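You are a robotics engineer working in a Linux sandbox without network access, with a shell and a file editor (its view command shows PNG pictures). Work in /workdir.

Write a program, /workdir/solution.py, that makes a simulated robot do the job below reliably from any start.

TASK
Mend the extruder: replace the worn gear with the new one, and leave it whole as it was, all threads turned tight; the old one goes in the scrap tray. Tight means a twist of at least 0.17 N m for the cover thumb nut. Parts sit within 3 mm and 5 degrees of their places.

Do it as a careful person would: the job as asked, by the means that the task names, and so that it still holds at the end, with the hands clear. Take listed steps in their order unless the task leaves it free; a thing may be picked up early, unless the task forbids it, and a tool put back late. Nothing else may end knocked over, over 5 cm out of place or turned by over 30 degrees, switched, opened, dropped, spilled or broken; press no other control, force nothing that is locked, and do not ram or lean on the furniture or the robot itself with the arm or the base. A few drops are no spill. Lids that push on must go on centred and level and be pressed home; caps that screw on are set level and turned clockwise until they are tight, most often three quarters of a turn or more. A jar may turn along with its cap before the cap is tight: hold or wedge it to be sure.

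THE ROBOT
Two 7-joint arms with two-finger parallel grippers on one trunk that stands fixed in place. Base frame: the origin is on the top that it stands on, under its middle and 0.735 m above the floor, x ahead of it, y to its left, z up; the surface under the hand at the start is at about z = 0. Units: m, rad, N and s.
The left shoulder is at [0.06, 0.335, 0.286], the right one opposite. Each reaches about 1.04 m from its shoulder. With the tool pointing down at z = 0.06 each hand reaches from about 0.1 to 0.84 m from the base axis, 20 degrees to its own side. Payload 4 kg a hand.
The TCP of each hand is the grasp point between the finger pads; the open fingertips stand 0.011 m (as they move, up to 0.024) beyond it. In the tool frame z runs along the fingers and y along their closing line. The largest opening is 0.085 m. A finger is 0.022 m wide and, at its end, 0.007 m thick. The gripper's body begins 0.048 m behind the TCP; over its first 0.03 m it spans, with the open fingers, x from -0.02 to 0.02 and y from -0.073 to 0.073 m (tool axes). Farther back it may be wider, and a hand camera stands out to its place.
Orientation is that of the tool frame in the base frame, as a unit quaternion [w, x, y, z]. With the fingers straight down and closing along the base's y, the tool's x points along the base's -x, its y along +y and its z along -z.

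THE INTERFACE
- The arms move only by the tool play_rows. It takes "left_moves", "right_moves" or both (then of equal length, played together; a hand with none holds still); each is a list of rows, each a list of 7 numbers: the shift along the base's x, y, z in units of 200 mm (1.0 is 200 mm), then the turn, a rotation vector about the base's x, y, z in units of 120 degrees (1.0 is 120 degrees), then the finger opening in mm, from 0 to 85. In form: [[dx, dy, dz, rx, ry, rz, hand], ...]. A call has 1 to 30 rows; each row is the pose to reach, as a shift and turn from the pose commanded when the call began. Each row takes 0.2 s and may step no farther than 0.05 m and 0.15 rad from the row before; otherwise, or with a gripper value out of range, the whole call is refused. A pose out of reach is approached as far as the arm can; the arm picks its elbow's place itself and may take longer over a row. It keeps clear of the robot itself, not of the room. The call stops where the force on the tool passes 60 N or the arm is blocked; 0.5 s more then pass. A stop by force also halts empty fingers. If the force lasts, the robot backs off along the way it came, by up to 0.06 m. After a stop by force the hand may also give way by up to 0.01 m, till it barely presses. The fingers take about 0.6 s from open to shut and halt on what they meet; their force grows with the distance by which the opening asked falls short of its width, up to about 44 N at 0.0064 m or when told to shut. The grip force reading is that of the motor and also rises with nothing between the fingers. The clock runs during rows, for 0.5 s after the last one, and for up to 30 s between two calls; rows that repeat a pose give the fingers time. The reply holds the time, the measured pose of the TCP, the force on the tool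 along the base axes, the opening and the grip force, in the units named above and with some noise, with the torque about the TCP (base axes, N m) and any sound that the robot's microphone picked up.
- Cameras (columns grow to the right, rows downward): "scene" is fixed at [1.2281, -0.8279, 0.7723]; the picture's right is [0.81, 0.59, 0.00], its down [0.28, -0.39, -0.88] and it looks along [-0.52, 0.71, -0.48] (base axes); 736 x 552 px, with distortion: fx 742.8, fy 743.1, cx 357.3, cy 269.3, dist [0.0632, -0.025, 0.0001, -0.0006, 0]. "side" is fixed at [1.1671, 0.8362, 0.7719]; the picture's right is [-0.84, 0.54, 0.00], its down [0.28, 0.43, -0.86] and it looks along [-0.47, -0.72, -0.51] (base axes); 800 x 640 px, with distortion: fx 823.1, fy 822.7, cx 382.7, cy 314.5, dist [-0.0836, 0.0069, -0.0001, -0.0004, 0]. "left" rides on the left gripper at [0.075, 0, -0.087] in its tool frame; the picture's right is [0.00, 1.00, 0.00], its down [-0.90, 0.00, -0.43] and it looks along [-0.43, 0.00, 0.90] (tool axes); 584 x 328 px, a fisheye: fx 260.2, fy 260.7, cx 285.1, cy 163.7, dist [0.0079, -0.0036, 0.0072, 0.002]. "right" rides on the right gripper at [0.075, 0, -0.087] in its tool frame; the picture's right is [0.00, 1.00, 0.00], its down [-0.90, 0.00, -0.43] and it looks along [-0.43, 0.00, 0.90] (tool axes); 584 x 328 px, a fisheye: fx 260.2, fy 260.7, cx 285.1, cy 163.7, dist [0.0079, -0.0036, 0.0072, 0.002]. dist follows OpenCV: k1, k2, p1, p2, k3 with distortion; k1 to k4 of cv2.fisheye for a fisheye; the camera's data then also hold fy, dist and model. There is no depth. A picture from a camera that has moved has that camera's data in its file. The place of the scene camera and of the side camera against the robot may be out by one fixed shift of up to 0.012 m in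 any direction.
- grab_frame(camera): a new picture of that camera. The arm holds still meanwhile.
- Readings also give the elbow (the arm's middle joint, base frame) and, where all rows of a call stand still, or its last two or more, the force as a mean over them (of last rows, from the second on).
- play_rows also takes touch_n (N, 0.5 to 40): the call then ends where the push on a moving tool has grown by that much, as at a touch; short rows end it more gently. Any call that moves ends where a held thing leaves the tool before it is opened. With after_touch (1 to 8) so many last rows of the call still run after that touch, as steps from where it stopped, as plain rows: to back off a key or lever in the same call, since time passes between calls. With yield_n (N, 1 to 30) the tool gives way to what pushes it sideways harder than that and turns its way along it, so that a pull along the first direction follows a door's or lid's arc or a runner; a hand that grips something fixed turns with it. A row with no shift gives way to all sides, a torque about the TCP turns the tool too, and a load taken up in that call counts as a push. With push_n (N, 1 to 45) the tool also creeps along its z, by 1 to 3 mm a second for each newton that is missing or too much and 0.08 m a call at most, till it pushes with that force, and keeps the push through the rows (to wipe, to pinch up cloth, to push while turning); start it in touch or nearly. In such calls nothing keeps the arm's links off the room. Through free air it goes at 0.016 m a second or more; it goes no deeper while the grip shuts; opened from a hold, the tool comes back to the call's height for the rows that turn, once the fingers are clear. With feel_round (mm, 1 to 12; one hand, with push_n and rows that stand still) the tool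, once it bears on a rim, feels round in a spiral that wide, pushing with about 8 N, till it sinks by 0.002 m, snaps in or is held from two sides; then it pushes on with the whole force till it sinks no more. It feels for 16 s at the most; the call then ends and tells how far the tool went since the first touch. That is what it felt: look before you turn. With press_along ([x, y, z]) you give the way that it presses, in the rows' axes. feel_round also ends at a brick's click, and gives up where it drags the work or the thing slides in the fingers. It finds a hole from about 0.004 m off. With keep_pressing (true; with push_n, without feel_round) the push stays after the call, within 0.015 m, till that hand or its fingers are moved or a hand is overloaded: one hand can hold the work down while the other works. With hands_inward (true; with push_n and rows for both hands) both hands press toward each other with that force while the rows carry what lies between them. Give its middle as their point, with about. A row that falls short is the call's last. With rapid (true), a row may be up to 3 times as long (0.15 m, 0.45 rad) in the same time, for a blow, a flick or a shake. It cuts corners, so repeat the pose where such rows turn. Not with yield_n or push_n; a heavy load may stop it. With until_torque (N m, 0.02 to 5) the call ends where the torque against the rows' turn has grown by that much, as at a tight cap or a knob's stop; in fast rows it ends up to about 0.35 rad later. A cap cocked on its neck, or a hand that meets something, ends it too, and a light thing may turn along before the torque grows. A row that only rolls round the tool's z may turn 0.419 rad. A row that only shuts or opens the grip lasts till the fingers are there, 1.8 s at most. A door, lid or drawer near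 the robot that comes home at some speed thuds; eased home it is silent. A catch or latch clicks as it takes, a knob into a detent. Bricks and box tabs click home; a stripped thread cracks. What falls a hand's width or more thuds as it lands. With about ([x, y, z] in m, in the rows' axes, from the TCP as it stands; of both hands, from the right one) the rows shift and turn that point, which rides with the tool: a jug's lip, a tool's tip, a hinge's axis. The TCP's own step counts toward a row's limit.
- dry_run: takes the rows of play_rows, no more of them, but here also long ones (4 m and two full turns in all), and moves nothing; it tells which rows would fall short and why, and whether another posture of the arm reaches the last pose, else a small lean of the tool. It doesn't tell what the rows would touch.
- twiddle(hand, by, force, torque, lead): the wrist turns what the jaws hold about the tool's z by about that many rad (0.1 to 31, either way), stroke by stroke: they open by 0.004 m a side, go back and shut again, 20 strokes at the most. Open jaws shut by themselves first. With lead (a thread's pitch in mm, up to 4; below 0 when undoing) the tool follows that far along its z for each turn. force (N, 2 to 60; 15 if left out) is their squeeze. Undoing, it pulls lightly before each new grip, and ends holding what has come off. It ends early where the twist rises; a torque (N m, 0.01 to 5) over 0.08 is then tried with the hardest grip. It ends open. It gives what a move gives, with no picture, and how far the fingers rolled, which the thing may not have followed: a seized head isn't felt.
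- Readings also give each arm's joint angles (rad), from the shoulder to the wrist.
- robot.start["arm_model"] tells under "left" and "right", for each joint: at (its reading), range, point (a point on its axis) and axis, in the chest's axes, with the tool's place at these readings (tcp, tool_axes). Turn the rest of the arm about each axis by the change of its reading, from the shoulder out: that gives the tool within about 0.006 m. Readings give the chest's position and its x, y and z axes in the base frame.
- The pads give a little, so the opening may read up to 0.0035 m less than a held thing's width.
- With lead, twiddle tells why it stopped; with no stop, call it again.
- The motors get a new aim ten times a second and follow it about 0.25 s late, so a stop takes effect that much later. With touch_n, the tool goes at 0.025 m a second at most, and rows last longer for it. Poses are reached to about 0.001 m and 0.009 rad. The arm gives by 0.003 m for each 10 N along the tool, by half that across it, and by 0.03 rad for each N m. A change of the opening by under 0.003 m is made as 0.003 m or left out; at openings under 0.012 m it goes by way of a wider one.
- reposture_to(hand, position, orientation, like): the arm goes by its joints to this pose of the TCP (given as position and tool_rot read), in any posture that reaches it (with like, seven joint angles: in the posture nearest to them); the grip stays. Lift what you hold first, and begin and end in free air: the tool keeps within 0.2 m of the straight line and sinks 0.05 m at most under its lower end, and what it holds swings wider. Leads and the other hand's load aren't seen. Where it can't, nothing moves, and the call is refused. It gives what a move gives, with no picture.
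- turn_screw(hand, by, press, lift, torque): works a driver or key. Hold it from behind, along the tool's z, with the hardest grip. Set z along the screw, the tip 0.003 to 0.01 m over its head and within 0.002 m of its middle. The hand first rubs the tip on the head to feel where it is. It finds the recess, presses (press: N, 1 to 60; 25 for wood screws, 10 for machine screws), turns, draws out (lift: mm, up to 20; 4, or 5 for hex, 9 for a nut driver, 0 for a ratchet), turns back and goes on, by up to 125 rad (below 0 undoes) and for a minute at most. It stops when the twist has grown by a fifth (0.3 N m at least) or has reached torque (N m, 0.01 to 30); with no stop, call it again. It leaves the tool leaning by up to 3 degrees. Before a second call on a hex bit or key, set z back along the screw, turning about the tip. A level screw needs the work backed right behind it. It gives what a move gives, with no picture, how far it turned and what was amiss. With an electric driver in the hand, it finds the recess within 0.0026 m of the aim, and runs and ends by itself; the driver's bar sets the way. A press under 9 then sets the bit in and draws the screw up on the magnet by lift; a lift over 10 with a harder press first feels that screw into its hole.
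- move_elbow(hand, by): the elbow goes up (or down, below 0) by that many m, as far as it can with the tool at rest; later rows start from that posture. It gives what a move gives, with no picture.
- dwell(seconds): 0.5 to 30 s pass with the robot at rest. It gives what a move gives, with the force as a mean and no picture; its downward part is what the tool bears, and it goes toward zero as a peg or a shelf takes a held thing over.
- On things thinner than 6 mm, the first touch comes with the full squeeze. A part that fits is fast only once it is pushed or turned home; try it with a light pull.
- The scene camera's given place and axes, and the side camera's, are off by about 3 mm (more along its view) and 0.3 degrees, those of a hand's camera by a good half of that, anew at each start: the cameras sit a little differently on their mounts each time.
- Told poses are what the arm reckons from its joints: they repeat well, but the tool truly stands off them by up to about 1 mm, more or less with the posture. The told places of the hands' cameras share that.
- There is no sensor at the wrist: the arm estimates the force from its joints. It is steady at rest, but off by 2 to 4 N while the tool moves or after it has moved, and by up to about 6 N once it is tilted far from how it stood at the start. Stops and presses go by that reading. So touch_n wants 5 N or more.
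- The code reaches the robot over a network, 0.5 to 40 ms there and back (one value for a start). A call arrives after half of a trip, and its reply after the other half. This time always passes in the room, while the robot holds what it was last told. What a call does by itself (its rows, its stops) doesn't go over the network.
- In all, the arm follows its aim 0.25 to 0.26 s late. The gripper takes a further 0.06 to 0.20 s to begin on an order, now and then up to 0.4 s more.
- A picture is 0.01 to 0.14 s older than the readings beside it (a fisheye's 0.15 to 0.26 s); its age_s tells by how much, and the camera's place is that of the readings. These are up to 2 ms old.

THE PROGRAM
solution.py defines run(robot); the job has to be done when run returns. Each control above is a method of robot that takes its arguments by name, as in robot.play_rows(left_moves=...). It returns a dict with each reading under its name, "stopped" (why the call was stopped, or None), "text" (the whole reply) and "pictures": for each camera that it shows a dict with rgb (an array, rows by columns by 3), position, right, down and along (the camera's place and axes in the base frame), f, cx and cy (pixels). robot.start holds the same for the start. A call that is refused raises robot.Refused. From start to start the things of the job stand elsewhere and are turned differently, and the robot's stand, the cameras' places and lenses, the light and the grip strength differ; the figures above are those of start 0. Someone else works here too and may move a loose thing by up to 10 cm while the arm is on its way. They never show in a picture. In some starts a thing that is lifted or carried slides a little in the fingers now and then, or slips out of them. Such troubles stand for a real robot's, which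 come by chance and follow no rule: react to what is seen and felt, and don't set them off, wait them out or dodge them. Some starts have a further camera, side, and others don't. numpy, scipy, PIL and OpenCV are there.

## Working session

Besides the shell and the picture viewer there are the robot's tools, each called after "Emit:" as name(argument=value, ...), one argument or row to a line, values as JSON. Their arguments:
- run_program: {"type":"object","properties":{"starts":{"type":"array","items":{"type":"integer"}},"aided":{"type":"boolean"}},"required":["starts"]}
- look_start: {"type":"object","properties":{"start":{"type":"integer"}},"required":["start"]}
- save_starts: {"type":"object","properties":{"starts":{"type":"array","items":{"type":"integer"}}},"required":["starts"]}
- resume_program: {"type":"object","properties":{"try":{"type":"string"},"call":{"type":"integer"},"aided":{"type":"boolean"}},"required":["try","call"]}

Start 0 reads:
t: 0.0
left_position: [0.4235, 0.1794, 0.3629]
left_tool_rot: [0.0, -0.001, 1.0, 0.0]
left_force: [0.0, 0.0, 0.0]
left_torque: [0.0, 0.0, 0.0]
left_opening: 0.0852
left_gripper_force: 0.1
left_joint angles: [-0.068, 0.241, -0.6, 1.447, 0.136, 1.496, 2.613]
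left_elbow: [0.156, 0.3432, 0.6951]
right_position: [0.4268, -0.1712, 0.3288]
right_tool_rot: [0.001, 0.0, 1.0, 0.001]
right_force: [0.0, 0.0, 0.0]
right_torque: [0.0, 0.0, 0.0]
right_opening: 0.0852
right_gripper_force: 0.1
right_joint angles: [-0.187, 0.309, -0.805, 1.522, 0.223, 1.405, 2.51]
right_elbow: [0.1801, -0.36, 0.688]
chest position: [0.0002, 0.0001, 0.2855]
chest axes: [[1.0, 0.0004, 0.0], [-0.0004, 1.0, 0.0], [0.0, 0.0, 1.0]]
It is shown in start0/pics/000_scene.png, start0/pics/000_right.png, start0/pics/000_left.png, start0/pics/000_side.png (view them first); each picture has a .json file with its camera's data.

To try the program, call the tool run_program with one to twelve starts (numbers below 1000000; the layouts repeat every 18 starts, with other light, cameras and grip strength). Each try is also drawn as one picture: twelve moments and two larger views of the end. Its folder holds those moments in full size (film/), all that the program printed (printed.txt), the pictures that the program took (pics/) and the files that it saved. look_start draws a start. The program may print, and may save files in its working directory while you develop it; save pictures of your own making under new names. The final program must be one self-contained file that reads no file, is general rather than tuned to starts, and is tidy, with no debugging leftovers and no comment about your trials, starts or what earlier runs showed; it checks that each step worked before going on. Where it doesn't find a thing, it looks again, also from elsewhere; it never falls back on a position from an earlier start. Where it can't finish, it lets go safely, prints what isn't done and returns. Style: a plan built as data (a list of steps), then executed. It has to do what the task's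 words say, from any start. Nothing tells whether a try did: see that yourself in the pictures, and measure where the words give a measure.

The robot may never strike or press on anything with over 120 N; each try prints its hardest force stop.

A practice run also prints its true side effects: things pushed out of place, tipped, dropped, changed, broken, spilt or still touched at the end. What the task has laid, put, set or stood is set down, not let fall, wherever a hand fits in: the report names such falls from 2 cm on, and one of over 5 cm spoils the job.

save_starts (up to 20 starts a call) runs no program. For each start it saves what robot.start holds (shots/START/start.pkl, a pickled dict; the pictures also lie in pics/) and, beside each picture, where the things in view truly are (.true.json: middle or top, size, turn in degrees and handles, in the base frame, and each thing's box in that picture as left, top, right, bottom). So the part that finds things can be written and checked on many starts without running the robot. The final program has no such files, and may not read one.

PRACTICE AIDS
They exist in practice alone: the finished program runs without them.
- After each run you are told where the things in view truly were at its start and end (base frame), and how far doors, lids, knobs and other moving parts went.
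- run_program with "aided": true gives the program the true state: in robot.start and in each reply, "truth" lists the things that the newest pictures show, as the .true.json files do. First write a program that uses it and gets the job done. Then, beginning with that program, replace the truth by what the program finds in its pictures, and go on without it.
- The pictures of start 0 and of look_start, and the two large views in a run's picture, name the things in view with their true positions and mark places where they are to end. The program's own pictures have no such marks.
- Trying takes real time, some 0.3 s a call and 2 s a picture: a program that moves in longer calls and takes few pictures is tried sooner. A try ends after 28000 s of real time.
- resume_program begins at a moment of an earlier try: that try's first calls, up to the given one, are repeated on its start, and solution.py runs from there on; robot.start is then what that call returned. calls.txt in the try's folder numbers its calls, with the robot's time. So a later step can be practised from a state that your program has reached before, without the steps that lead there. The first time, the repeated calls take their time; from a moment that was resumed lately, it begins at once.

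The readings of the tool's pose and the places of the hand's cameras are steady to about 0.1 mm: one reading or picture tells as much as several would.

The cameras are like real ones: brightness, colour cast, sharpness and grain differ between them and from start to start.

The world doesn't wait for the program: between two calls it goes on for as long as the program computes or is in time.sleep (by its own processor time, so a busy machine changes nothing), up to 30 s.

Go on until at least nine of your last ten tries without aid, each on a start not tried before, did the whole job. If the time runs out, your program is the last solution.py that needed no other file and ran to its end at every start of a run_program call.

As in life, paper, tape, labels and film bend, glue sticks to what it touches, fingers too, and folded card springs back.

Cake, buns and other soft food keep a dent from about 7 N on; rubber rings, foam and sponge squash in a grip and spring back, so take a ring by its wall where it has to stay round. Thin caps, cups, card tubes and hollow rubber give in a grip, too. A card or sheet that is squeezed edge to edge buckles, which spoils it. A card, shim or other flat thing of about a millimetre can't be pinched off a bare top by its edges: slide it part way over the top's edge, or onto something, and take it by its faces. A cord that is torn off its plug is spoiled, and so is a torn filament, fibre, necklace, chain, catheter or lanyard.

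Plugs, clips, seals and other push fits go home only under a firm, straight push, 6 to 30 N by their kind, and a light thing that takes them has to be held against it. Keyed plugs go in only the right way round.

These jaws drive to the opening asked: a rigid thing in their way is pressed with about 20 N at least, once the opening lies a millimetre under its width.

```bash
cd /workdir; ls -laR . | head -60; cat start0/pics/*.json; nproc; free -g; python3 -c "import numpy, scipy, cv2, PIL; print(numpy.__version__, scipy.__version__, cv2.__version__)"; python3 --version
```

```text
.:
total 16
drwxr-xr-x  4 agent agent 4096 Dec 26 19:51 .
drwxr-xr-x 22 root  root  4096 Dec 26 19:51 ..
drwxr-xr-x  2 agent agent 4096 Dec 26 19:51 pics
drwxr-xr-x  3 agent agent 4096 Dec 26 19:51 start0

./pics:
total 8
drwxr-xr-x 2 agent agent 4096 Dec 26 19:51 .
drwxr-xr-x 4 agent agent 4096 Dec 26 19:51 ..

./start0:
total 12
drwxr-xr-x 3 agent agent 4096 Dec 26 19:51 .
drwxr-xr-x 4 agent agent 4096 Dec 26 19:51 ..
drwxr-xr-x 2 agent agent 4096 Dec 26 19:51 pics

./start0/pics:
total 1908
drwxr-xr-x 2 agent agent   4096 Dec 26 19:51 .
drwxr-xr-x 3 agent agent   4096 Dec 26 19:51 ..
-rw-r--r-- 1 agent agent    269 Jan  1  1970 000_left.json
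-rw-r--r-- 1 agent agent 261456 Jan  1  1970 000_left.png
-rw-r--r-- 1 agent agent    269 Jan  1  1970 000_right.json
-rw-r--r-- 1 agent agent 269041 Jan  1  1970 000_right.png
-rw-r--r-- 1 agent agent    274 Jan  1  1970 000_scene.json
-rw-r--r-- 1 agent agent 606753 Jan  1  1970 000_scene.png
-rw-r--r-- 1 agent agent    276 Jan  1  1970 000_side.json
-rw-r--r-- 1 agent agent 784797 Jan  1  1970 000_side.png
{"position": [0.3492, 0.1796, 0.4497], "right": [-0.0026, 1.0, 0.0008], "down": [0.9032, 0.002, 0.4292], "along": [0.4292, 0.0019, -0.9032], "f": 260.2, "cx": 285.1, "cy": 163.7, "fy": 260.7, "dist": [0.0079, -0.0036, 0.0072, 0.002], "model": "fisheye", "age_s": 0.219}{"position": [0.352, -0.1707, 0.4154], "right": [-0.0016, 1.0, 0.0018], "down": [0.9025, 0.0006, 0.4307], "along": [0.4307, 0.0022, -0.9025], "f": 260.2, "cx": 285.1, "cy": 163.7, "fy": 260.7, "dist": [0.0079, -0.0036, 0.0072, 0.002], "model": "fisheye", "age_s": 0.23}{"position": [1.2281, -0.8279, 0.7723], "right": [0.8075, 0.5899, 0.0], "down": [0.2812, -0.385, -0.879], "along": [-0.5185, 0.7098, -0.4767], "f": 742.8, "cx": 357.3, "cy": 269.3, "fy": 743.1, "dist": [0.0632, -0.025, 0.0001, -0.0006, 0], "model": "radial", "age_s": 0.082}{"position": [1.1671, 0.8362, 0.7719], "right": [-0.8396, 0.5432, 0.0], "down": [0.2763, 0.427, -0.861], "along": [-0.4677, -0.7229, -0.5086], "f": 823.1, "cx": 382.7, "cy": 314.5, "fy": 822.7, "dist": [-0.0836, 0.0069, -0.0001, -0.0004, 0], "model": "radial", "age_s": 0.122}2
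               total        used        free      shared  buff/cache   available
Mem:               3           0           3           0           0           3
Swap:              0           0           0
2.3.5 1.16.1 4.12.0
Python 3.13.15
```

View /workdir/start0/pics/000_scene.png

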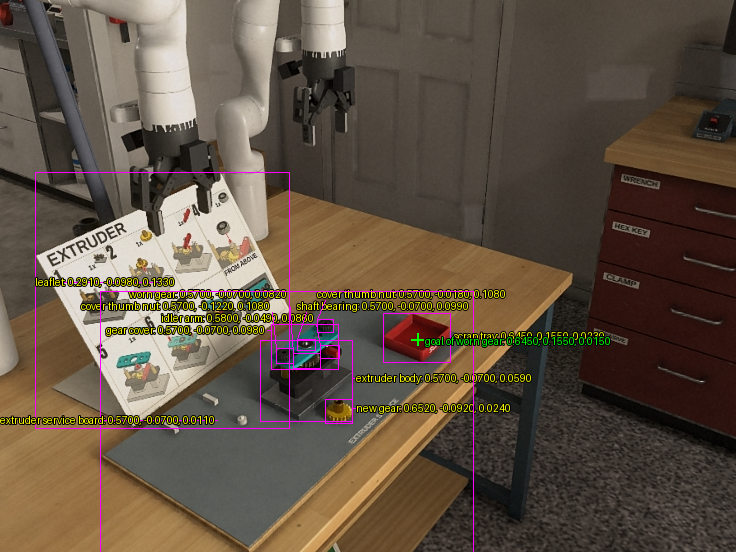

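View /workdir/start0/pics/000_side.png

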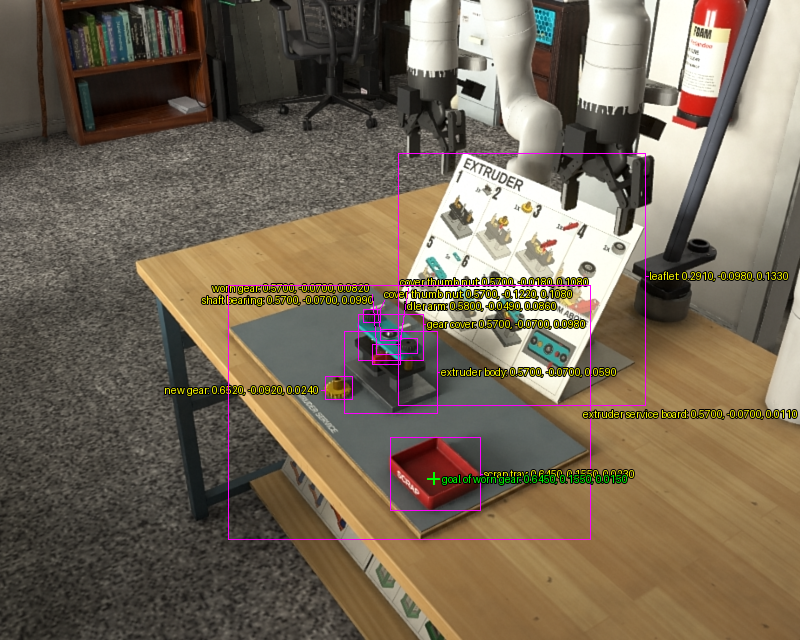

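View /workdir/start0/pics/000_left.png

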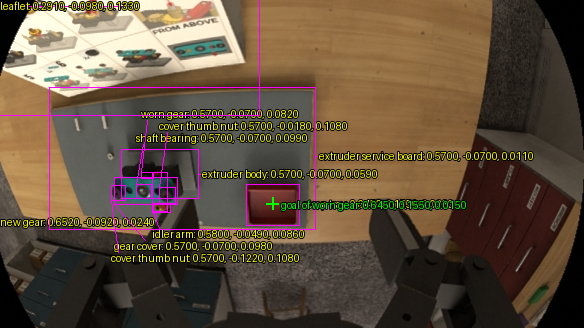

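View /workdir/start0/pics/000_right.png

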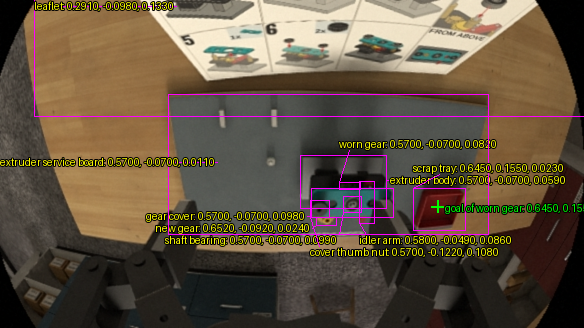

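Emit:
save_starts(
  starts=[0,1,2,3,4,5,6,7,8,9,10,11,12,13,14,15,16,17],
)

```text
shots/0: start.pkl, pics/000_scene.true.json, pics/000_right.true.json, pics/000_left.true.json, pics/000_side.true.json
shots/1: start.pkl, pics/000_scene.true.json, pics/000_right.true.json, pics/000_left.true.json, pics/000_side.true.json
shots/2: start.pkl, pics/000_scene.true.json, pics/000_right.true.json, pics/000_left.true.json, pics/000_side.true.json
shots/3: start.pkl, pics/000_scene.true.json, pics/000_right.true.json, pics/000_left.true.json, pics/000_side.true.json
shots/4: start.pkl, pics/000_scene.true.json, pics/000_right.true.json, pics/000_left.true.json, pics/000_side.true.json
shots/5: start.pkl, pics/000_scene.true.json, pics/000_right.true.json, pics/000_left.true.json, pics/000_side.true.json
shots/6: start.pkl, pics/000_scene.true.json, pics/000_right.true.json, pics/000_left.true.json, pics/000_side.true.json
shots/7: start.pkl, pics/000_scene.true.json, pics/000_right.true.json, pics/000_left.true.json, pics/000_side.true.json
shots/8: start.pkl, pics/000_scene.true.json, pics/000_right.true.json, pics/000_left.true.json, pics/000_side.true.json
shots/9: start.pkl, pics/000_scene.true.json, pics/000_right.true.json, pics/000_left.true.json, pics/000_side.true.json
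shots/10: start.pkl, pics/000_scene.true.json, pics/000_right.true.json, pics/000_left.true.json, pics/000_side.true.json
shots/11: start.pkl, pics/000_scene.true.json, pics/000_right.true.json, pics/000_left.true.json, pics/000_side.true.json
shots/12: start.pkl, pics/000_scene.true.json, pics/000_right.true.json, pics/000_left.true.json, pics/000_side.true.json
shots/13: start.pkl, pics/000_scene.true.json, pics/000_right.true.json, pics/000_left.true.json, pics/000_side.true.json
shots/14: start.pkl, pics/000_scene.true.json, pics/000_right.true.json, pics/000_left.true.json, pics/000_side.true.json
shots/15: start.pkl, pics/000_scene.true.json, pics/000_right.true.json, pics/000_left.true.json, pics/000_side.true.json
shots/16: start.pkl, pics/000_scene.true.json, pics/000_right.true.json, pics/000_left.true.json, pics/000_side.true.json
shots/17: start.pkl, pics/000_scene.true.json, pics/000_right.true.json, pics/000_left.true.json, pics/000_side.true.json
```

```bash
cd /workdir; ls shots/0 shots/0/pics; cat shots/0/pics/000_scene.true.json; echo; python3 -c "
import pickle
s=pickle.load(open('shots/0/start.pkl','rb'))
for k,v in s.items():
    if k=='pictures':
        for c,p in v.items(): print(c,{kk:(vv if kk!='rgb' else vv.shape) for kk,vv in p.items()})
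    else: print(k,repr(v))
"
```

```text
shots/0:
pics
start.pkl

shots/0/pics:
000_left.json
000_left.png
000_left.true.json
000_right.json
000_right.png
000_right.true.json
000_scene.json
000_scene.png
000_scene.true.json
000_side.json
000_side.png
000_side.true.json
{"time_s": 0.0, "things": [{"name": "new gear", "centre": [0.652, -0.092, 0.024], "size": [0.043, 0.043, 0.025], "yaw": 102.0, "tilt": 0, "foot_top_z": [0.011, 0.036], "box": [325, 399, 352, 423]}, {"name": "idler arm", "centre": [0.58, -0.049, 0.086], "size": [0.024, 0.073, 0.011], "yaw": 90.0, "tilt": 0, "foot_top_z": [0.08, 0.091], "box": [320, 345, 339, 358]}, {"name": "shaft bearing", "centre": [0.57, -0.07, 0.099], "size": [0.028, 0.028, 0.009], "yaw": 90.0, "tilt": 0, "foot_top_z": [0.094, 0.103], "box": [297, 339, 315, 350]}, {"name": "gear cover", "centre": [0.57, -0.07, 0.098], "size": [0.124, 0.048, 0.006], "yaw": 90.0, "tilt": 0, "foot_top_z": [0.095, 0.101], "box": [271, 324, 338, 369]}, {"name": "cover thumb nut", "centre": [0.57, -0.122, 0.108], "size": [0.025, 0.025, 0.014], "yaw": 90.0, "tilt": 0, "foot_top_z": [0.101, 0.115], "box": [276, 348, 293, 363]}, {"name": "cover thumb nut", "centre": [0.57, -0.018, 0.108], "size": [0.025, 0.025, 0.014], "yaw": 90.0, "tilt": 0, "foot_top_z": [0.101, 0.115], "box": [317, 319, 333, 332]}, {"name": "worn gear", "centre": [0.57, -0.07, 0.082], "size": [0.043, 0.043, 0.025], "yaw": 90.0, "tilt": 0, "foot_top_z": [0.069, 0.094], "box": [293, 353, 320, 368]}, {"name": "extruder scrap", "top": [0.645, 0.155, 0.015], "size": [0.094, 0.079], "yaw": 90.0}, {"name": "leaflet", "centre": [0.291, -0.098, 0.133], "size": [0.41, 0.193, 0.265], "yaw": 94.0, "tilt": 0, "foot_top_z": [0.0, 0.265], "box": [35, 172, 289, 428]}, {"name": "extruder body", "centre": [0.57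, -0.07, 0.059], "size": [0.144, 0.084, 0.096], "yaw": 90.0, "tilt": 0, "foot_top_z": [0.011, 0.108], "box": [260, 340, 352, 421]}, {"name": "extruder service board", "centre": [0.57, -0.07, 0.011], "size": [0.6, 0.3, 0.022], "yaw": 90.0, "tilt": 0, "foot_top_z": [0.0, 0.022], "box": [100, 291, 473, 555]}, {"name": "scrap tray", "centre": [0.645, 0.155, 0.023], "size": [0.1, 0.085, 0.024], "yaw": 90.0, "tilt": 0, "foot_top_z": [0.011, 0.035], "box": [383, 313, 450, 362]}]}
stopped None
text 't: 0.0\nleft_position: [0.4235, 0.1794, 0.3629]\nleft_tool_rot: [0.0, -0.001, 1.0, 0.0]\nleft_force: [0.0, 0.0, 0.0]\nleft_torque: [0.0, 0.0, 0.0]\nleft_opening: 0.0852\nleft_gripper_force: 0.1\nleft_joint angles: [-0.068, 0.241, -0.6, 1.447, 0.136, 1.496, 2.613]\nleft_elbow: [0.156, 0.3432, 0.6951]\nright_position: [0.4268, -0.1712, 0.3288]\nright_tool_rot: [0.001, 0.0, 1.0, 0.001]\nright_force: [0.0, 0.0, 0.0]\nright_torque: [0.0, 0.0, 0.0]\nright_opening: 0.0852\nright_gripper_force: 0.1\nright_joint angles: [-0.187, 0.309, -0.805, 1.522, 0.223, 1.405, 2.51]\nright_elbow: [0.1801, -0.36, 0.688]\nchest position: [0.0002, 0.0001, 0.2855]\nchest axes: [[1.0, 0.0004, 0.0], [-0.0004, 1.0, 0.0], [0.0, 0.0, 1.0]]'
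t 0.0
left_position [0.4235, 0.1794, 0.3629]
left_tool_rot [0.0, -0.001, 1.0, 0.0]
left_force [0.0, 0.0, 0.0]
left_torque [0.0, 0.0, 0.0]
left_opening 0.0852
left_gripper_force 0.1
left_joint angles [-0.068, 0.241, -0.6, 1.447, 0.136, 1.496, 2.613]
left_elbow [0.156, 0.3432, 0.6951]
right_position [0.4268, -0.1712, 0.3288]
right_tool_rot [0.001, 0.0, 1.0, 0.001]
right_force [0.0, 0.0, 0.0]
right_torque [0.0, 0.0, 0.0]
right_opening 0.0852
right_gripper_force 0.1
right_joint angles [-0.187, 0.309, -0.805, 1.522, 0.223, 1.405, 2.51]
right_elbow [0.1801, -0.36, 0.688]
chest position [0.0002, 0.0001, 0.2855]
chest axes [[1.0, 0.0004, 0.0], [-0.0004, 1.0, 0.0], [0.0, 0.0, 1.0]]
scene {'position': array([ 1.2281, -0.8279,  0.7723]), 'right': array([0.8075, 0.5899, 0.    ]), 'down': array([ 0.2812, -0.385 , -0.879 ]), 'along': array([-0.5185,  0.7098, -0.4767]), 'f': 742.8, 'cx': 357.3, 'cy': 269.3, 'fy': 743.1, 'dist': array([ 0.0632, -0.025 ,  0.0001, -0.0006,  0.    ]), 'model': 'radial', 'age_s': 0.082, 'rgb': (552, 736, 3)}
right {'position': array([ 0.352 , -0.1707,  0.4154]), 'right': array([-0.0016,  1.    ,  0.0018]), 'down': array([9.025e-01, 6.000e-04, 4.307e-01]), 'along': array([ 0.4307,  0.0022, -0.9025]), 'f': 260.2, 'cx': 285.1, 'cy': 163.7, 'fy': 260.7, 'dist': array([ 0.0079, -0.0036,  0.0072,  0.002 ]), 'model': 'fisheye', 'age_s': 0.23, 'rgb': (328, 584, 3)}
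left {'position': array([0.3492, 0.1796, 0.4497]), 'right': array([-2.6e-03,  1.0e+00,  8.0e-04]), 'down': array([0.9032, 0.002 , 0.4292]), 'along': array([ 0.4292,  0.0019, -0.9032]), 'f': 260.2, 'cx': 285.1, 'cy': 163.7, 'fy': 260.7, 'dist': array([ 0.0079, -0.0036,  0.0072,  0.002 ]), 'model': 'fisheye', 'age_s': 0.219, 'rgb': (328, 584, 3)}
side {'position': array([1.1671, 0.8362, 0.7719]), 'right': array([-0.8396,  0.5432,  0.    ]), 'down': array([ 0.2763,  0.427 , -0.861 ]), 'along': array([-0.4677, -0.7229, -0.5086]), 'f': 823.1, 'cx': 382.7, 'cy': 314.5, 'fy': 822.7, 'dist': array([-0.0836,  0.0069, -0.0001, -0.0004,  0.    ]), 'model': 'radial', 'age_s': 0.122, 'rgb': (640, 800, 3)}
arm_model {'left': {'at': [-0.06877, 0.24103, -0.60074, 1.4467, 0.13579, 1.49627, 2.61189], 'range': [[-3.05433, 3.05433], [-2.19911, 2.19911], [-3.05433, 3.05433], [0.03491, 2.53073], [-3.05433, 3.05433], [-2.04204, 2.04204], [-3.05433, 3.05433]], 'point': [[0.06, 0.33, -0.1283], [0.0596, 0.3354, 0.0], [0.1093, 0.3452, 0.2043], [0.1563, 0.3431, 0.4095], [0.3326, 0.2328, 0.3947], [0.4237, 0.1794, 0.3867], [0.4236, 0.1793, 0.2193]], 'axis': [[0.0, 0.0, -1.0], [-0.0686, 0.9976, 0.0], [0.2382, 0.0164, 0.9711], [0.4909, 0.8607, -0.1349], [0.8611, -0.5029, -0.0752], [0.5044, 0.8635, 0.0], [-0.0006, 0.0003, -1.0]], 'slides': [False, False, False, False, False, False, False], 'tcp': [0.4235, 0.1793, 0.0772], 'tool_axes': [[-1.0, -0.001, 0.0006], [-0.001, 1.0, 0.0003], [-0.0006, 0.0003, -1.0]]}, 'right': {'at': [-0.18727, 0.30823, -0.80547, 1.52123, 0.2234, 1.40586, 2.51066], 'range': [[-3.05433, 3.05433], [-2.19911, 2.19911], [-3.05433, 3.05433], [0.03491, 2.53073], [-3.05433, 3.05433], [-2.04204, 2.04204], [-3.05433, 3.05433]], 'point': [[0.06, -0.33, -0.1283], [0.059, -0.3353, 0.0], [0.1205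, -0.3534, 0.2005], [0.1798, -0.3601, 0.4024], [0.3423, -0.2337, 0.3698], [0.4266, -0.1719, 0.3526], [0.4267, -0.1715, 0.1852]], 'axis': [[0.0, 0.0, 1.0], [0.1861, 0.9825, 0.0], [-0.2981, 0.0565, -0.9529], [-0.5462, 0.8086, 0.2188], [-0.7967, -0.5821, 0.1627], [-0.59, 0.8074, 0.0002], [-0.0011, -0.0011, 1.0]], 'slides': [False, False, False, False, False, False, False], 'tcp': [0.4269, -0.1714, 0.0431], 'tool_axes': [[-1.0, 0.0, -0.0011], [0.0, 1.0, 0.0011], [0.0011, 0.0011, -1.0]]}}
```

```bash
cd /workdir; python3 -c "
import json,pickle,glob
for s in range(18):
    d={}
    st=pickle.load(open(f'shots/{s}/start.pkl','rb'))
    print('==',s,list(st['pictures']), st['left_position'],st['right_position'], st['chest position'], st['pictures']['scene']['position'], st['pictures']['right']['f'],st['pictures']['right']['rgb'].shape,st['pictures']['scene']['rgb'].shape)
    for t in json.load(open(f'shots/{s}/pics/000_scene.true.json'))['things']:
        print('  ',t['name'],t.get('centre',t.get('top')),t['size'],t['yaw'])
"
```

```text
== 0 ['scene', 'right', 'left', 'side'] [0.4235, 0.1794, 0.3629] [0.4268, -0.1712, 0.3288] [0.0002, 0.0001, 0.2855] [ 1.2281 -0.8279  0.7723] 260.2 (328, 584, 3) (552, 736, 3)
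   new gear [0.652, -0.092, 0.024] [0.043, 0.043, 0.025] 102.0
   idler arm [0.58, -0.049, 0.086] [0.024, 0.073, 0.011] 90.0
   shaft bearing [0.57, -0.07, 0.099] [0.028, 0.028, 0.009] 90.0
   gear cover [0.57, -0.07, 0.098] [0.124, 0.048, 0.006] 90.0
   cover thumb nut [0.57, -0.122, 0.108] [0.025, 0.025, 0.014] 90.0
   cover thumb nut [0.57, -0.018, 0.108] [0.025, 0.025, 0.014] 90.0
   worn gear [0.57, -0.07, 0.082] [0.043, 0.043, 0.025] 90.0
   extruder scrap [0.645, 0.155, 0.015] [0.094, 0.079] 90.0
   leaflet [0.291, -0.098, 0.133] [0.41, 0.193, 0.265] 94.0
   extruder body [0.57, -0.07, 0.059] [0.144, 0.084, 0.096] 90.0
   extruder service board [0.57, -0.07, 0.011] [0.6, 0.3, 0.022] 90.0
   scrap tray [0.645, 0.155, 0.023] [0.1, 0.085, 0.024] 90.0
== 1 ['scene', 'right', 'left', 'side'] [0.4359, 0.1458, 0.3083] [0.4008, -0.2245, 0.3686] [0.0002, -0.0, 0.286] [ 0.96   -0.6002  0.6485] 260.2 (328, 584, 3) (552, 736, 3)
   new gear [0.472, -0.012, 0.024] [0.043, 0.043, 0.025] -68.0
   idler arm [0.58, -0.049, 0.086] [0.024, 0.073, 0.011] 90.0
   shaft bearing [0.57, -0.07, 0.099] [0.028, 0.028, 0.009] 90.0
   gear cover [0.57, -0.07, 0.098] [0.124, 0.048, 0.006] 90.0
   cover thumb nut [0.57, -0.122, 0.108] [0.025, 0.025, 0.014] 90.0
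   cover thumb nut [0.57, -0.018, 0.108] [0.025, 0.025, 0.014] 90.0
   worn gear [0.57, -0.07, 0.082] [0.043, 0.043, 0.025] 90.0
   extruder scrap [0.645, 0.155, 0.015] [0.094, 0.079] 90.0
   leaflet [0.282, -0.069, 0.133] [0.41, 0.193, 0.265] 88.0
   scrap tray [0.645, 0.155, 0.023] [0.1, 0.085, 0.024] 90.0
   extruder body [0.57, -0.07, 0.059] [0.144, 0.084, 0.096] 90.0
   extruder service board [0.57, -0.07, 0.011] [0.6, 0.3, 0.022] 90.0
== 2 ['scene', 'right', 'left', 'side'] [0.3884, 0.245, 0.2941] [0.4414, -0.129, 0.3005] [0.0001, -0.0001, 0.2858] [0.7555 0.5697 0.7976] 260.2 (328, 584, 3) (552, 736, 3)
   new gear [0.51, 0.254, 0.024] [0.043, 0.043, 0.025] -136.0
   idler arm [0.579, 0.051, 0.086] [0.024, 0.073, 0.011] 90.0
   shaft bearing [0.57, 0.03, 0.099] [0.028, 0.028, 0.009] 90.0
   gear cover [0.57, 0.03, 0.098] [0.124, 0.048, 0.006] 90.0
   cover thumb nut [0.57, -0.022, 0.108] [0.025, 0.025, 0.014] 90.0
   cover thumb nut [0.57, 0.082, 0.108] [0.025, 0.025, 0.014] 90.0
   worn gear [0.57, 0.03, 0.082] [0.043, 0.043, 0.025] 90.0
   extruder scrap [0.645, 0.255, 0.015] [0.094, 0.079] 90.0
   leaflet [0.293, 0.05, 0.133] [0.41, 0.193, 0.265] 93.0
   extruder body [0.57, 0.03, 0.059] [0.144, 0.084, 0.096] 90.0
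   extruder service board [0.57, 0.03, 0.011] [0.6, 0.3, 0.022] 90.0
   scrap tray [0.645, 0.255, 0.023] [0.1, 0.085, 0.024] 90.0
== 3 ['scene', 'right', 'left', 'side'] [0.4213, 0.1825, 0.336] [0.4303, -0.1626, 0.3003] [-0.0001, 0.0, 0.2858] [ 0.7376 -0.4534  0.7774] 260.2 (328, 584, 3) (552, 736, 3)
   new gear [0.417, 0.028, 0.024] [0.043, 0.043, 0.025] 160.0
   idler arm [0.529, 0.001, 0.086] [0.024, 0.073, 0.011] 90.0
   shaft bearing [0.52, -0.02, 0.099] [0.028, 0.028, 0.009] 90.0
   gear cover [0.52, -0.02, 0.098] [0.124, 0.048, 0.006] 90.0
   cover thumb nut [0.52, -0.072, 0.108] [0.025, 0.025, 0.014] 90.0
   cover thumb nut [0.52, 0.032, 0.108] [0.025, 0.025, 0.014] 90.0
   worn gear [0.52, -0.02, 0.082] [0.043, 0.043, 0.025] 90.0
   extruder scrap [0.446, 0.157, 0.015] [0.094, 0.079] -82.0
   extruder body [0.52, -0.02, 0.059] [0.144, 0.084, 0.096] 90.0
   scrap tray [0.446, 0.157, 0.023] [0.1, 0.085, 0.024] -82.0
   leaflet [0.225, -0.001, 0.133] [0.41, 0.193, 0.265] 82.0
   extruder service board [0.52, -0.02, 0.011] [0.6, 0.3, 0.022] 90.0
== 4 ['scene', 'right', 'left', 'side'] [0.4345, 0.1501, 0.2989] [0.4357, -0.1485, 0.3064] [0.0001, -0.0001, 0.2859] [ 0.9121 -0.3722  0.8419] 260.2 (328, 584, 3) (552, 736, 3)
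   new gear [0.565, 0.11, 0.024] [0.043, 0.043, 0.025] 1.0
   idler arm [0.58, -0.049, 0.086] [0.024, 0.073, 0.011] 90.0
   shaft bearing [0.57, -0.07, 0.099] [0.028, 0.028, 0.009] 90.0
   gear cover [0.57, -0.07, 0.098] [0.124, 0.048, 0.006] 90.0
   cover thumb nut [0.57, -0.122, 0.108] [0.025, 0.025, 0.014] 90.0
   cover thumb nut [0.57, -0.018, 0.108] [0.025, 0.025, 0.014] 90.0
   worn gear [0.57, -0.07, 0.082] [0.043, 0.043, 0.025] 90.0
   extruder scrap [0.645, 0.155, 0.015] [0.094, 0.079] 90.0
   leaflet [0.271, -0.097, 0.133] [0.41, 0.193, 0.265] 99.0
   extruder body [0.57, -0.07, 0.059] [0.144, 0.084, 0.096] 90.0
   extruder service board [0.57, -0.07, 0.011] [0.6, 0.3, 0.022] 90.0
   scrap tray [0.645, 0.155, 0.023] [0.1, 0.085, 0.024] 90.0
== 5 ['scene', 'right', 'left', 'side'] [0.442, 0.1243, 0.3232] [0.496, -0.3389, 0.2775] [0.0001, -0.0, 0.2857] [ 1.0114 -0.6365  1.129 ] 260.2 (328, 584, 3) (552, 736, 3)
   new gear [0.517, 0.047, 0.024] [0.043, 0.043, 0.025] 77.0
   idler arm [0.58, -0.099, 0.086] [0.024, 0.073, 0.011] 90.0
   shaft bearing [0.57, -0.12, 0.099] [0.028, 0.028, 0.009] 90.0
   gear cover [0.57, -0.12, 0.098] [0.124, 0.048, 0.006] 90.0
   cover thumb nut [0.57, -0.172, 0.108] [0.025, 0.025, 0.014] 90.0
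   cover thumb nut [0.57, -0.068, 0.108] [0.025, 0.025, 0.014] 90.0
   worn gear [0.57, -0.12, 0.082] [0.043, 0.043, 0.025] 90.0
   extruder scrap [0.645, 0.105, 0.015] [0.094, 0.079] 90.0
   extruder body [0.57, -0.12, 0.059] [0.144, 0.084, 0.096] 90.0
   extruder service board [0.57, -0.12, 0.011] [0.6, 0.3, 0.022] 90.0
   leaflet [0.287, -0.107, 0.133] [0.41, 0.193, 0.265] 95.0
   scrap tray [0.645, 0.105, 0.023] [0.1, 0.085, 0.024] 90.0
== 6 ['scene', 'right', 'left', 'side'] [0.4926, 0.2302, 0.3095] [0.4391, -0.1361, 0.2864] [-0.0001, -0.0002, 0.2857] [ 0.8623 -0.5847  0.5856] 260.2 (328, 584, 3) (552, 736, 3)
   new gear [0.49, 0.157, 0.024] [0.043, 0.043, 0.025] 36.0
   idler arm [0.529, 0.001, 0.086] [0.024, 0.073, 0.011] 90.0
   shaft bearing [0.52, -0.02, 0.099] [0.028, 0.028, 0.009] 90.0
   gear cover [0.52, -0.02, 0.098] [0.124, 0.048, 0.006] 90.0
   cover thumb nut [0.52, -0.072, 0.108] [0.025, 0.025, 0.014] 90.0
   cover thumb nut [0.52, 0.032, 0.108] [0.025, 0.025, 0.014] 90.0
   worn gear [0.52, -0.02, 0.082] [0.043, 0.043, 0.025] 90.0
   extruder scrap [0.595, 0.205, 0.015] [0.094, 0.079] 90.0
   extruder body [0.52, -0.02, 0.059] [0.144, 0.084, 0.096] 90.0
   scrap tray [0.595, 0.205, 0.023] [0.1, 0.085, 0.024] 90.0
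   extruder service board [0.52, -0.02, 0.011] [0.6, 0.3, 0.022] 90.0
   leaflet [0.213, 0.009, 0.133] [0.41, 0.193, 0.265] 91.0
== 7 ['scene', 'right', 'left', 'side'] [0.3631, 0.0993, 0.3731] [0.4966, -0.2219, 0.282] [0.0002, -0.0001, 0.2857] [ 0.7696 -0.5873  0.76  ] 260.2 (328, 584, 3) (552, 736, 3)
   new gear [0.467, 0.041, 0.024] [0.043, 0.043, 0.025] 147.0
   idler arm [0.58, -0.049, 0.086] [0.024, 0.073, 0.011] 90.0
   shaft bearing [0.57, -0.07, 0.099] [0.028, 0.028, 0.009] 90.0
   gear cover [0.57, -0.07, 0.098] [0.124, 0.048, 0.006] 90.0
   cover thumb nut [0.57, -0.122, 0.108] [0.025, 0.025, 0.014] 90.0
   cover thumb nut [0.57, -0.018, 0.108] [0.025, 0.025, 0.014] 90.0
   worn gear [0.57, -0.07, 0.082] [0.043, 0.043, 0.025] 90.0
   extruder scrap [0.645, 0.155, 0.015] [0.094, 0.079] 90.0
   extruder body [0.57, -0.07, 0.059] [0.144, 0.084, 0.096] 90.0
   extruder service board [0.57, -0.07, 0.011] [0.6, 0.3, 0.022] 90.0
   leaflet [0.271, -0.087, 0.133] [0.41, 0.193, 0.265] 90.0
== 8 ['scene', 'right', 'left', 'side'] [0.3587, 0.1125, 0.3705] [0.3981, -0.2292, 0.3644] [-0.0, -0.0001, 0.2857] [ 0.865  -0.9536  0.8725] 260.2 (328, 584, 3) (552, 736, 3)
   new gear [0.462, -0.01, 0.024] [0.043, 0.043, 0.025] 147.0
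   idler arm [0.58, -0.099, 0.086] [0.024, 0.073, 0.011] 90.0
   shaft bearing [0.57, -0.12, 0.099] [0.028, 0.028, 0.009] 90.0
   gear cover [0.57, -0.12, 0.098] [0.124, 0.048, 0.006] 90.0
   cover thumb nut [0.57, -0.172, 0.108] [0.025, 0.025, 0.014] 90.0
   cover thumb nut [0.57, -0.068, 0.108] [0.025, 0.025, 0.014] 90.0
   worn gear [0.57, -0.12, 0.082] [0.043, 0.043, 0.025] 90.0
   extruder scrap [0.645, 0.105, 0.015] [0.094, 0.079] 90.0
   leaflet [0.275, -0.099, 0.133] [0.41, 0.193, 0.265] 88.0
   extruder body [0.57, -0.12, 0.059] [0.144, 0.084, 0.096] 90.0
   extruder service board [0.57, -0.12, 0.011] [0.6, 0.3, 0.022] 90.0
== 9 ['scene', 'right', 'left', 'side'] [0.4477, 0.1043, 0.2922] [0.4673, -0.2781, 0.3428] [-0.0, -0.0, 0.2858] [ 1.0263 -0.8584  0.8361] 260.2 (328, 584, 3) (552, 736, 3)
   new gear [0.476, -0.088, 0.024] [0.043, 0.043, 0.025] -36.0
   idler arm [0.58, -0.049, 0.086] [0.024, 0.073, 0.011] 90.0
   shaft bearing [0.57, -0.07, 0.099] [0.028, 0.028, 0.009] 90.0
   gear cover [0.57, -0.07, 0.098] [0.124, 0.048, 0.006] 90.0
   cover thumb nut [0.57, -0.122, 0.108] [0.025, 0.025, 0.014] 90.0
   cover thumb nut [0.57, -0.018, 0.108] [0.025, 0.025, 0.014] 90.0
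   worn gear [0.57, -0.07, 0.082] [0.043, 0.043, 0.025] 90.0
   extruder scrap [0.545, 0.126, 0.015] [0.094, 0.079] 149.0
   scrap tray [0.545, 0.126, 0.023] [0.1, 0.085, 0.024] 149.0
   extruder body [0.57, -0.07, 0.059] [0.144, 0.084, 0.096] 90.0
   leaflet [0.261, -0.091, 0.133] [0.41, 0.193, 0.265] 92.0
   extruder service board [0.57, -0.07, 0.011] [0.6, 0.3, 0.022] 90.0
== 10 ['scene', 'right', 'left', 'side'] [0.3688, 0.074, 0.3599] [0.3863, -0.2499, 0.3665] [0.0001, 0.0001, 0.2857] [ 0.841  -0.4893  0.8018] 260.2 (328, 584, 3) (552, 736, 3)
   new gear [0.462, -0.02, 0.024] [0.043, 0.043, 0.025] -156.0
   idler arm [0.58, -0.099, 0.086] [0.024, 0.073, 0.011] 90.0
   shaft bearing [0.57, -0.12, 0.099] [0.028, 0.028, 0.009] 90.0
   gear cover [0.57, -0.12, 0.098] [0.124, 0.048, 0.006] 90.0
   cover thumb nut [0.57, -0.172, 0.108] [0.025, 0.025, 0.014] 90.0
   cover thumb nut [0.57, -0.068, 0.108] [0.025, 0.025, 0.014] 90.0
   worn gear [0.57, -0.12, 0.082] [0.043, 0.043, 0.025] 90.0
   extruder scrap [0.573, 0.082, 0.015] [0.094, 0.079] 106.0
   leaflet [0.296, -0.138, 0.133] [0.41, 0.193, 0.265] 90.0
   scrap tray [0.573, 0.082, 0.023] [0.1, 0.085, 0.024] 106.0
   extruder body [0.57, -0.12, 0.059] [0.144, 0.084, 0.096] 90.0
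   extruder service board [0.57, -0.12, 0.011] [0.6, 0.3, 0.022] 90.0
== 11 ['scene', 'right', 'left', 'side'] [0.4401, 0.1346, 0.3486] [0.4686, -0.2753, 0.3095] [-0.0, -0.0001, 0.2858] [ 0.877  -0.6161  0.6392] 260.2 (328, 584, 3) (552, 736, 3)
   new gear [0.47, -0.12, 0.024] [0.043, 0.043, 0.025] 94.0
   idler arm [0.58, -0.049, 0.086] [0.024, 0.073, 0.011] 90.0
   shaft bearing [0.57, -0.07, 0.099] [0.028, 0.028, 0.009] 90.0
   gear cover [0.57, -0.07, 0.098] [0.124, 0.048, 0.006] 90.0
   cover thumb nut [0.57, -0.122, 0.108] [0.025, 0.025, 0.014] 90.0
   cover thumb nut [0.57, -0.018, 0.108] [0.025, 0.025, 0.014] 90.0
   worn gear [0.57, -0.07, 0.082] [0.043, 0.043, 0.025] 90.0
   extruder scrap [0.542, 0.114, 0.015] [0.094, 0.079] -118.0
   scrap tray [0.542, 0.114, 0.023] [0.1, 0.085, 0.024] -118.0
   extruder body [0.57, -0.07, 0.059] [0.144, 0.084, 0.096] 90.0
   leaflet [0.266, -0.084, 0.133] [0.41, 0.193, 0.265] 90.0
   extruder service board [0.57, -0.07, 0.011] [0.6, 0.3, 0.022] 90.0
== 12 ['scene', 'right', 'left', 'side'] [0.5434, 0.0076, 0.319] [0.3695, -0.275, 0.3757] [0.0001, -0.0001, 0.2858] [ 1.1647 -0.8775  0.8241] 260.2 (328, 584, 3) (552, 736, 3)
   new gear [0.431, -0.26, 0.024] [0.043, 0.043, 0.025] -127.0
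   idler arm [0.53, -0.149, 0.086] [0.024, 0.073, 0.011] 90.0
   shaft bearing [0.52, -0.17, 0.099] [0.028, 0.028, 0.009] 90.0
   gear cover [0.52, -0.17, 0.098] [0.124, 0.048, 0.006] 90.0
   cover thumb nut [0.52, -0.222, 0.108] [0.025, 0.025, 0.014] 90.0
   cover thumb nut [0.52, -0.118, 0.108] [0.025, 0.025, 0.014] 90.0
   worn gear [0.52, -0.17, 0.082] [0.043, 0.043, 0.025] 90.0
   extruder scrap [0.595, 0.055, 0.015] [0.094, 0.079] 90.0
   scrap tray [0.595, 0.055, 0.023] [0.1, 0.085, 0.024] 90.0
   leaflet [0.242, -0.174, 0.133] [0.41, 0.193, 0.265] 93.0
   extruder body [0.52, -0.17, 0.059] [0.144, 0.084, 0.096] 90.0
   extruder service board [0.52, -0.17, 0.011] [0.6, 0.3, 0.022] 90.0
== 13 ['scene', 'right', 'left', 'side'] [0.435, 0.1477, 0.2763] [0.4037, -0.2202, 0.3005] [-0.0, 0.0, 0.2858] [ 1.3075 -0.6194  0.7982] 260.2 (328, 584, 3) (552, 736, 3)
   new gear [0.466, -0.094, 0.024] [0.043, 0.043, 0.025] 59.0
   idler arm [0.579, -0.049, 0.086] [0.024, 0.073, 0.011] 90.0
   shaft bearing [0.57, -0.07, 0.099] [0.028, 0.028, 0.009] 90.0
   gear cover [0.57, -0.07, 0.098] [0.124, 0.048, 0.006] 90.0
   cover thumb nut [0.57, -0.122, 0.108] [0.025, 0.025, 0.014] 90.0
   cover thumb nut [0.57, -0.018, 0.108] [0.025, 0.025, 0.014] 90.0
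   worn gear [0.57, -0.07, 0.082] [0.043, 0.043, 0.025] 90.0
   extruder scrap [0.473, 0.095, 0.015] [0.094, 0.079] -152.0
   scrap tray [0.473, 0.095, 0.023] [0.1, 0.085, 0.024] -152.0
   leaflet [0.269, -0.09, 0.133] [0.41, 0.193, 0.265] 97.0
   extruder body [0.57, -0.07, 0.059] [0.144, 0.084, 0.096] 90.0
   extruder service board [0.57, -0.07, 0.011] [0.6, 0.3, 0.022] 90.0
== 14 ['scene', 'right', 'left', 'side'] [0.418, 0.1903, 0.3213] [0.3583, -0.116, 0.3716] [-0.0001, 0.0001, 0.2858] [0.9182 0.4952 0.787 ] 260.2 (328, 584, 3) (552, 736, 3)
   new gear [0.408, 0.058, 0.024] [0.043, 0.043, 0.025] -172.0
   idler arm [0.529, 0.001, 0.086] [0.024, 0.073, 0.011] 90.0
   shaft bearing [0.52, -0.02, 0.099] [0.028, 0.028, 0.009] 90.0
   gear cover [0.52, -0.02, 0.098] [0.124, 0.048, 0.006] 90.0
   cover thumb nut [0.52, -0.072, 0.108] [0.025, 0.025, 0.014] 90.0
   cover thumb nut [0.52, 0.032, 0.108] [0.025, 0.025, 0.014] 90.0
   worn gear [0.52, -0.02, 0.082] [0.043, 0.043, 0.025] 90.0
   extruder scrap [0.595, 0.205, 0.015] [0.094, 0.079] 90.0
   leaflet [0.228, -0.036, 0.133] [0.41, 0.193, 0.265] 83.0
   scrap tray [0.595, 0.205, 0.023] [0.1, 0.085, 0.024] 90.0
   extruder body [0.52, -0.02, 0.059] [0.144, 0.084, 0.096] 90.0
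   extruder service board [0.52, -0.02, 0.011] [0.6, 0.3, 0.022] 90.0
== 15 ['scene', 'right', 'left', 'side'] [0.4421, 0.126, 0.3255] [0.4771, -0.2606, 0.3488] [-0.0001, 0.0001, 0.2858] [ 1.2075 -0.8545  0.8053] 260.2 (328, 584, 3) (552, 736, 3)
   new gear [0.675, -0.061, 0.024] [0.043, 0.043, 0.025] -37.0
   idler arm [0.58, -0.049, 0.086] [0.024, 0.073, 0.011] 90.0
   shaft bearing [0.57, -0.07, 0.099] [0.028, 0.028, 0.009] 90.0
   gear cover [0.57, -0.07, 0.098] [0.124, 0.048, 0.006] 90.0
   cover thumb nut [0.57, -0.122, 0.108] [0.025, 0.025, 0.014] 90.0
   cover thumb nut [0.57, -0.018, 0.108] [0.025, 0.025, 0.014] 90.0
   worn gear [0.57, -0.07, 0.082] [0.043, 0.043, 0.025] 90.0
   extruder scrap [0.645, 0.155, 0.015] [0.094, 0.079] 90.0
   leaflet [0.264, -0.079, 0.133] [0.41, 0.193, 0.265] 89.0
   scrap tray [0.645, 0.155, 0.023] [0.1, 0.085, 0.024] 90.0
   extruder body [0.57, -0.07, 0.059] [0.144, 0.084, 0.096] 90.0
   extruder service board [0.57, -0.07, 0.011] [0.6, 0.3, 0.022] 90.0
== 16 ['scene', 'right', 'left', 'side'] [0.508, 0.1949, 0.2833] [0.4207, -0.1856, 0.3341] [0.0001, -0.0, 0.286] [ 1.1022 -0.4761  0.6281] 260.2 (328, 584, 3) (552, 736, 3)
   new gear [0.672, -0.093, 0.024] [0.043, 0.043, 0.025] 132.0
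   idler arm [0.58, -0.049, 0.086] [0.024, 0.073, 0.011] 90.0
   shaft bearing [0.57, -0.07, 0.099] [0.028, 0.028, 0.009] 90.0
   gear cover [0.57, -0.07, 0.098] [0.124, 0.048, 0.006] 90.0
   cover thumb nut [0.57, -0.122, 0.108] [0.025, 0.025, 0.014] 90.0
   cover thumb nut [0.57, -0.018, 0.108] [0.025, 0.025, 0.014] 90.0
   worn gear [0.57, -0.07, 0.082] [0.043, 0.043, 0.025] 90.0
   extruder scrap [0.645, 0.084, 0.015] [0.094, 0.079] 174.0
   scrap tray [0.645, 0.084, 0.023] [0.1, 0.085, 0.024] 174.0
   leaflet [0.27, -0.042, 0.133] [0.41, 0.193, 0.265] 95.0
   extruder body [0.57, -0.07, 0.059] [0.144, 0.084, 0.096] 90.0
   extruder service board [0.57, -0.07, 0.011] [0.6, 0.3, 0.022] 90.0
== 17 ['scene', 'right', 'left', 'side'] [0.4302, 0.1619, 0.3156] [0.4156, -0.1977, 0.3406] [-0.0001, 0.0, 0.2858] [0.9109 0.3232 0.8196] 260.2 (328, 584, 3) (552, 736, 3)
   new gear [0.468, 0.021, 0.024] [0.043, 0.043, 0.025] -23.0
   idler arm [0.58, -0.099, 0.086] [0.024, 0.073, 0.011] 90.0
   shaft bearing [0.57, -0.12, 0.099] [0.028, 0.028, 0.009] 90.0
   gear cover [0.57, -0.12, 0.098] [0.124, 0.048, 0.006] 90.0
   cover thumb nut [0.57, -0.172, 0.108] [0.025, 0.025, 0.014] 90.0
   cover thumb nut [0.57, -0.068, 0.108] [0.025, 0.025, 0.014] 90.0
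   worn gear [0.57, -0.12, 0.082] [0.043, 0.043, 0.025] 90.0
   extruder scrap [0.58, 0.06, 0.015] [0.094, 0.079] 15.0
   leaflet [0.281, -0.143, 0.133] [0.41, 0.193, 0.265] 92.0
   scrap tray [0.58, 0.06, 0.023] [0.1, 0.085, 0.024] 15.0
   extruder body [0.57, -0.12, 0.059] [0.144, 0.084, 0.096] 90.0
   extruder service board [0.57, -0.12, 0.011] [0.6, 0.3, 0.022] 90.0
```

```bash
cd /workdir; mkdir -p v; python3 -c "
from PIL import Image
import json
ims=[]
for s in [1,3,4,6]:
    pass
im=Image.open('shots/3/pics/000_scene.png'); print(im.size)
W=Image.new('RGB',(1472,1104))
for i,s in enumerate([1,3,4,6]):
    W.paste(Image.open(f'shots/{s}/pics/000_scene.png'),((i%2)*736,(i//2)*552))
W.save('v/a.png')
"
```

```text
(736, 552)
```

View /workdir/v/a.png

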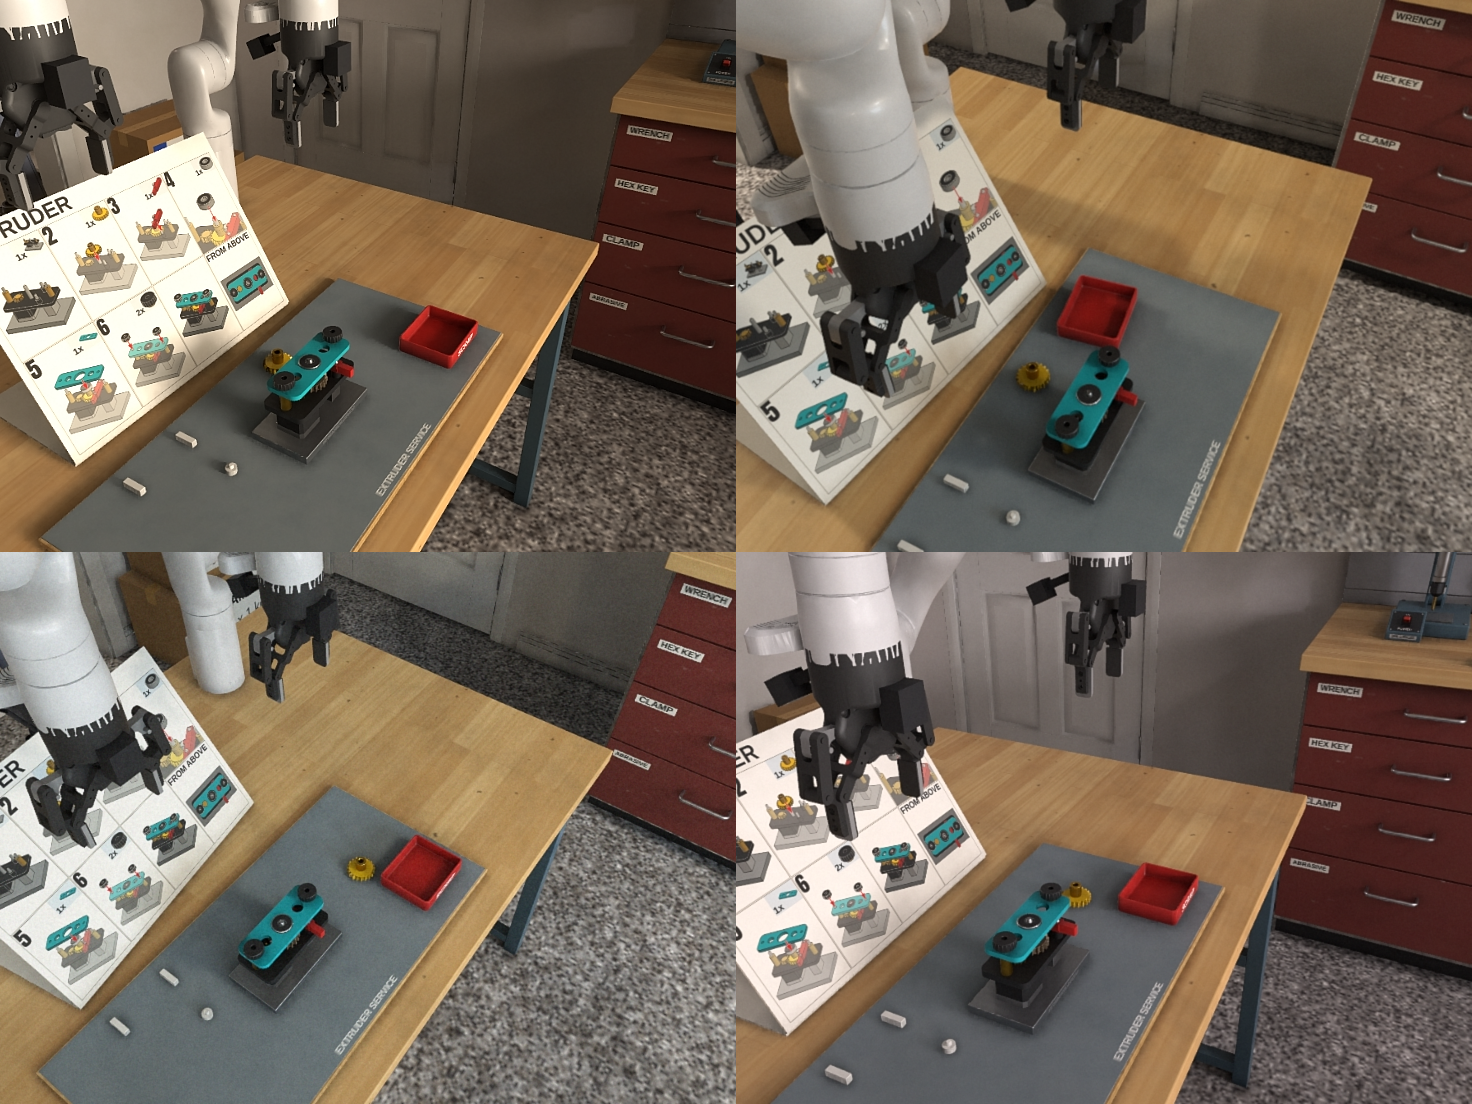

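```bash
cd /workdir; python3 -c "
from PIL import Image
W=Image.new('RGB',(1600,1200))
for i,s in enumerate([2,14,17,16]):
    W.paste(Image.open(f'shots/{s}/pics/000_scene.png').resize((800,600)),((i%2)*800,(i//2)*600))
W.save('v/a.png')
im=Image.open('shots/1/pics/000_scene.png').crop((0,120,400,520)).resize((1400,1400),Image.LANCZOS); im.save('v/b.png')
"
```

```text
(no output)
```

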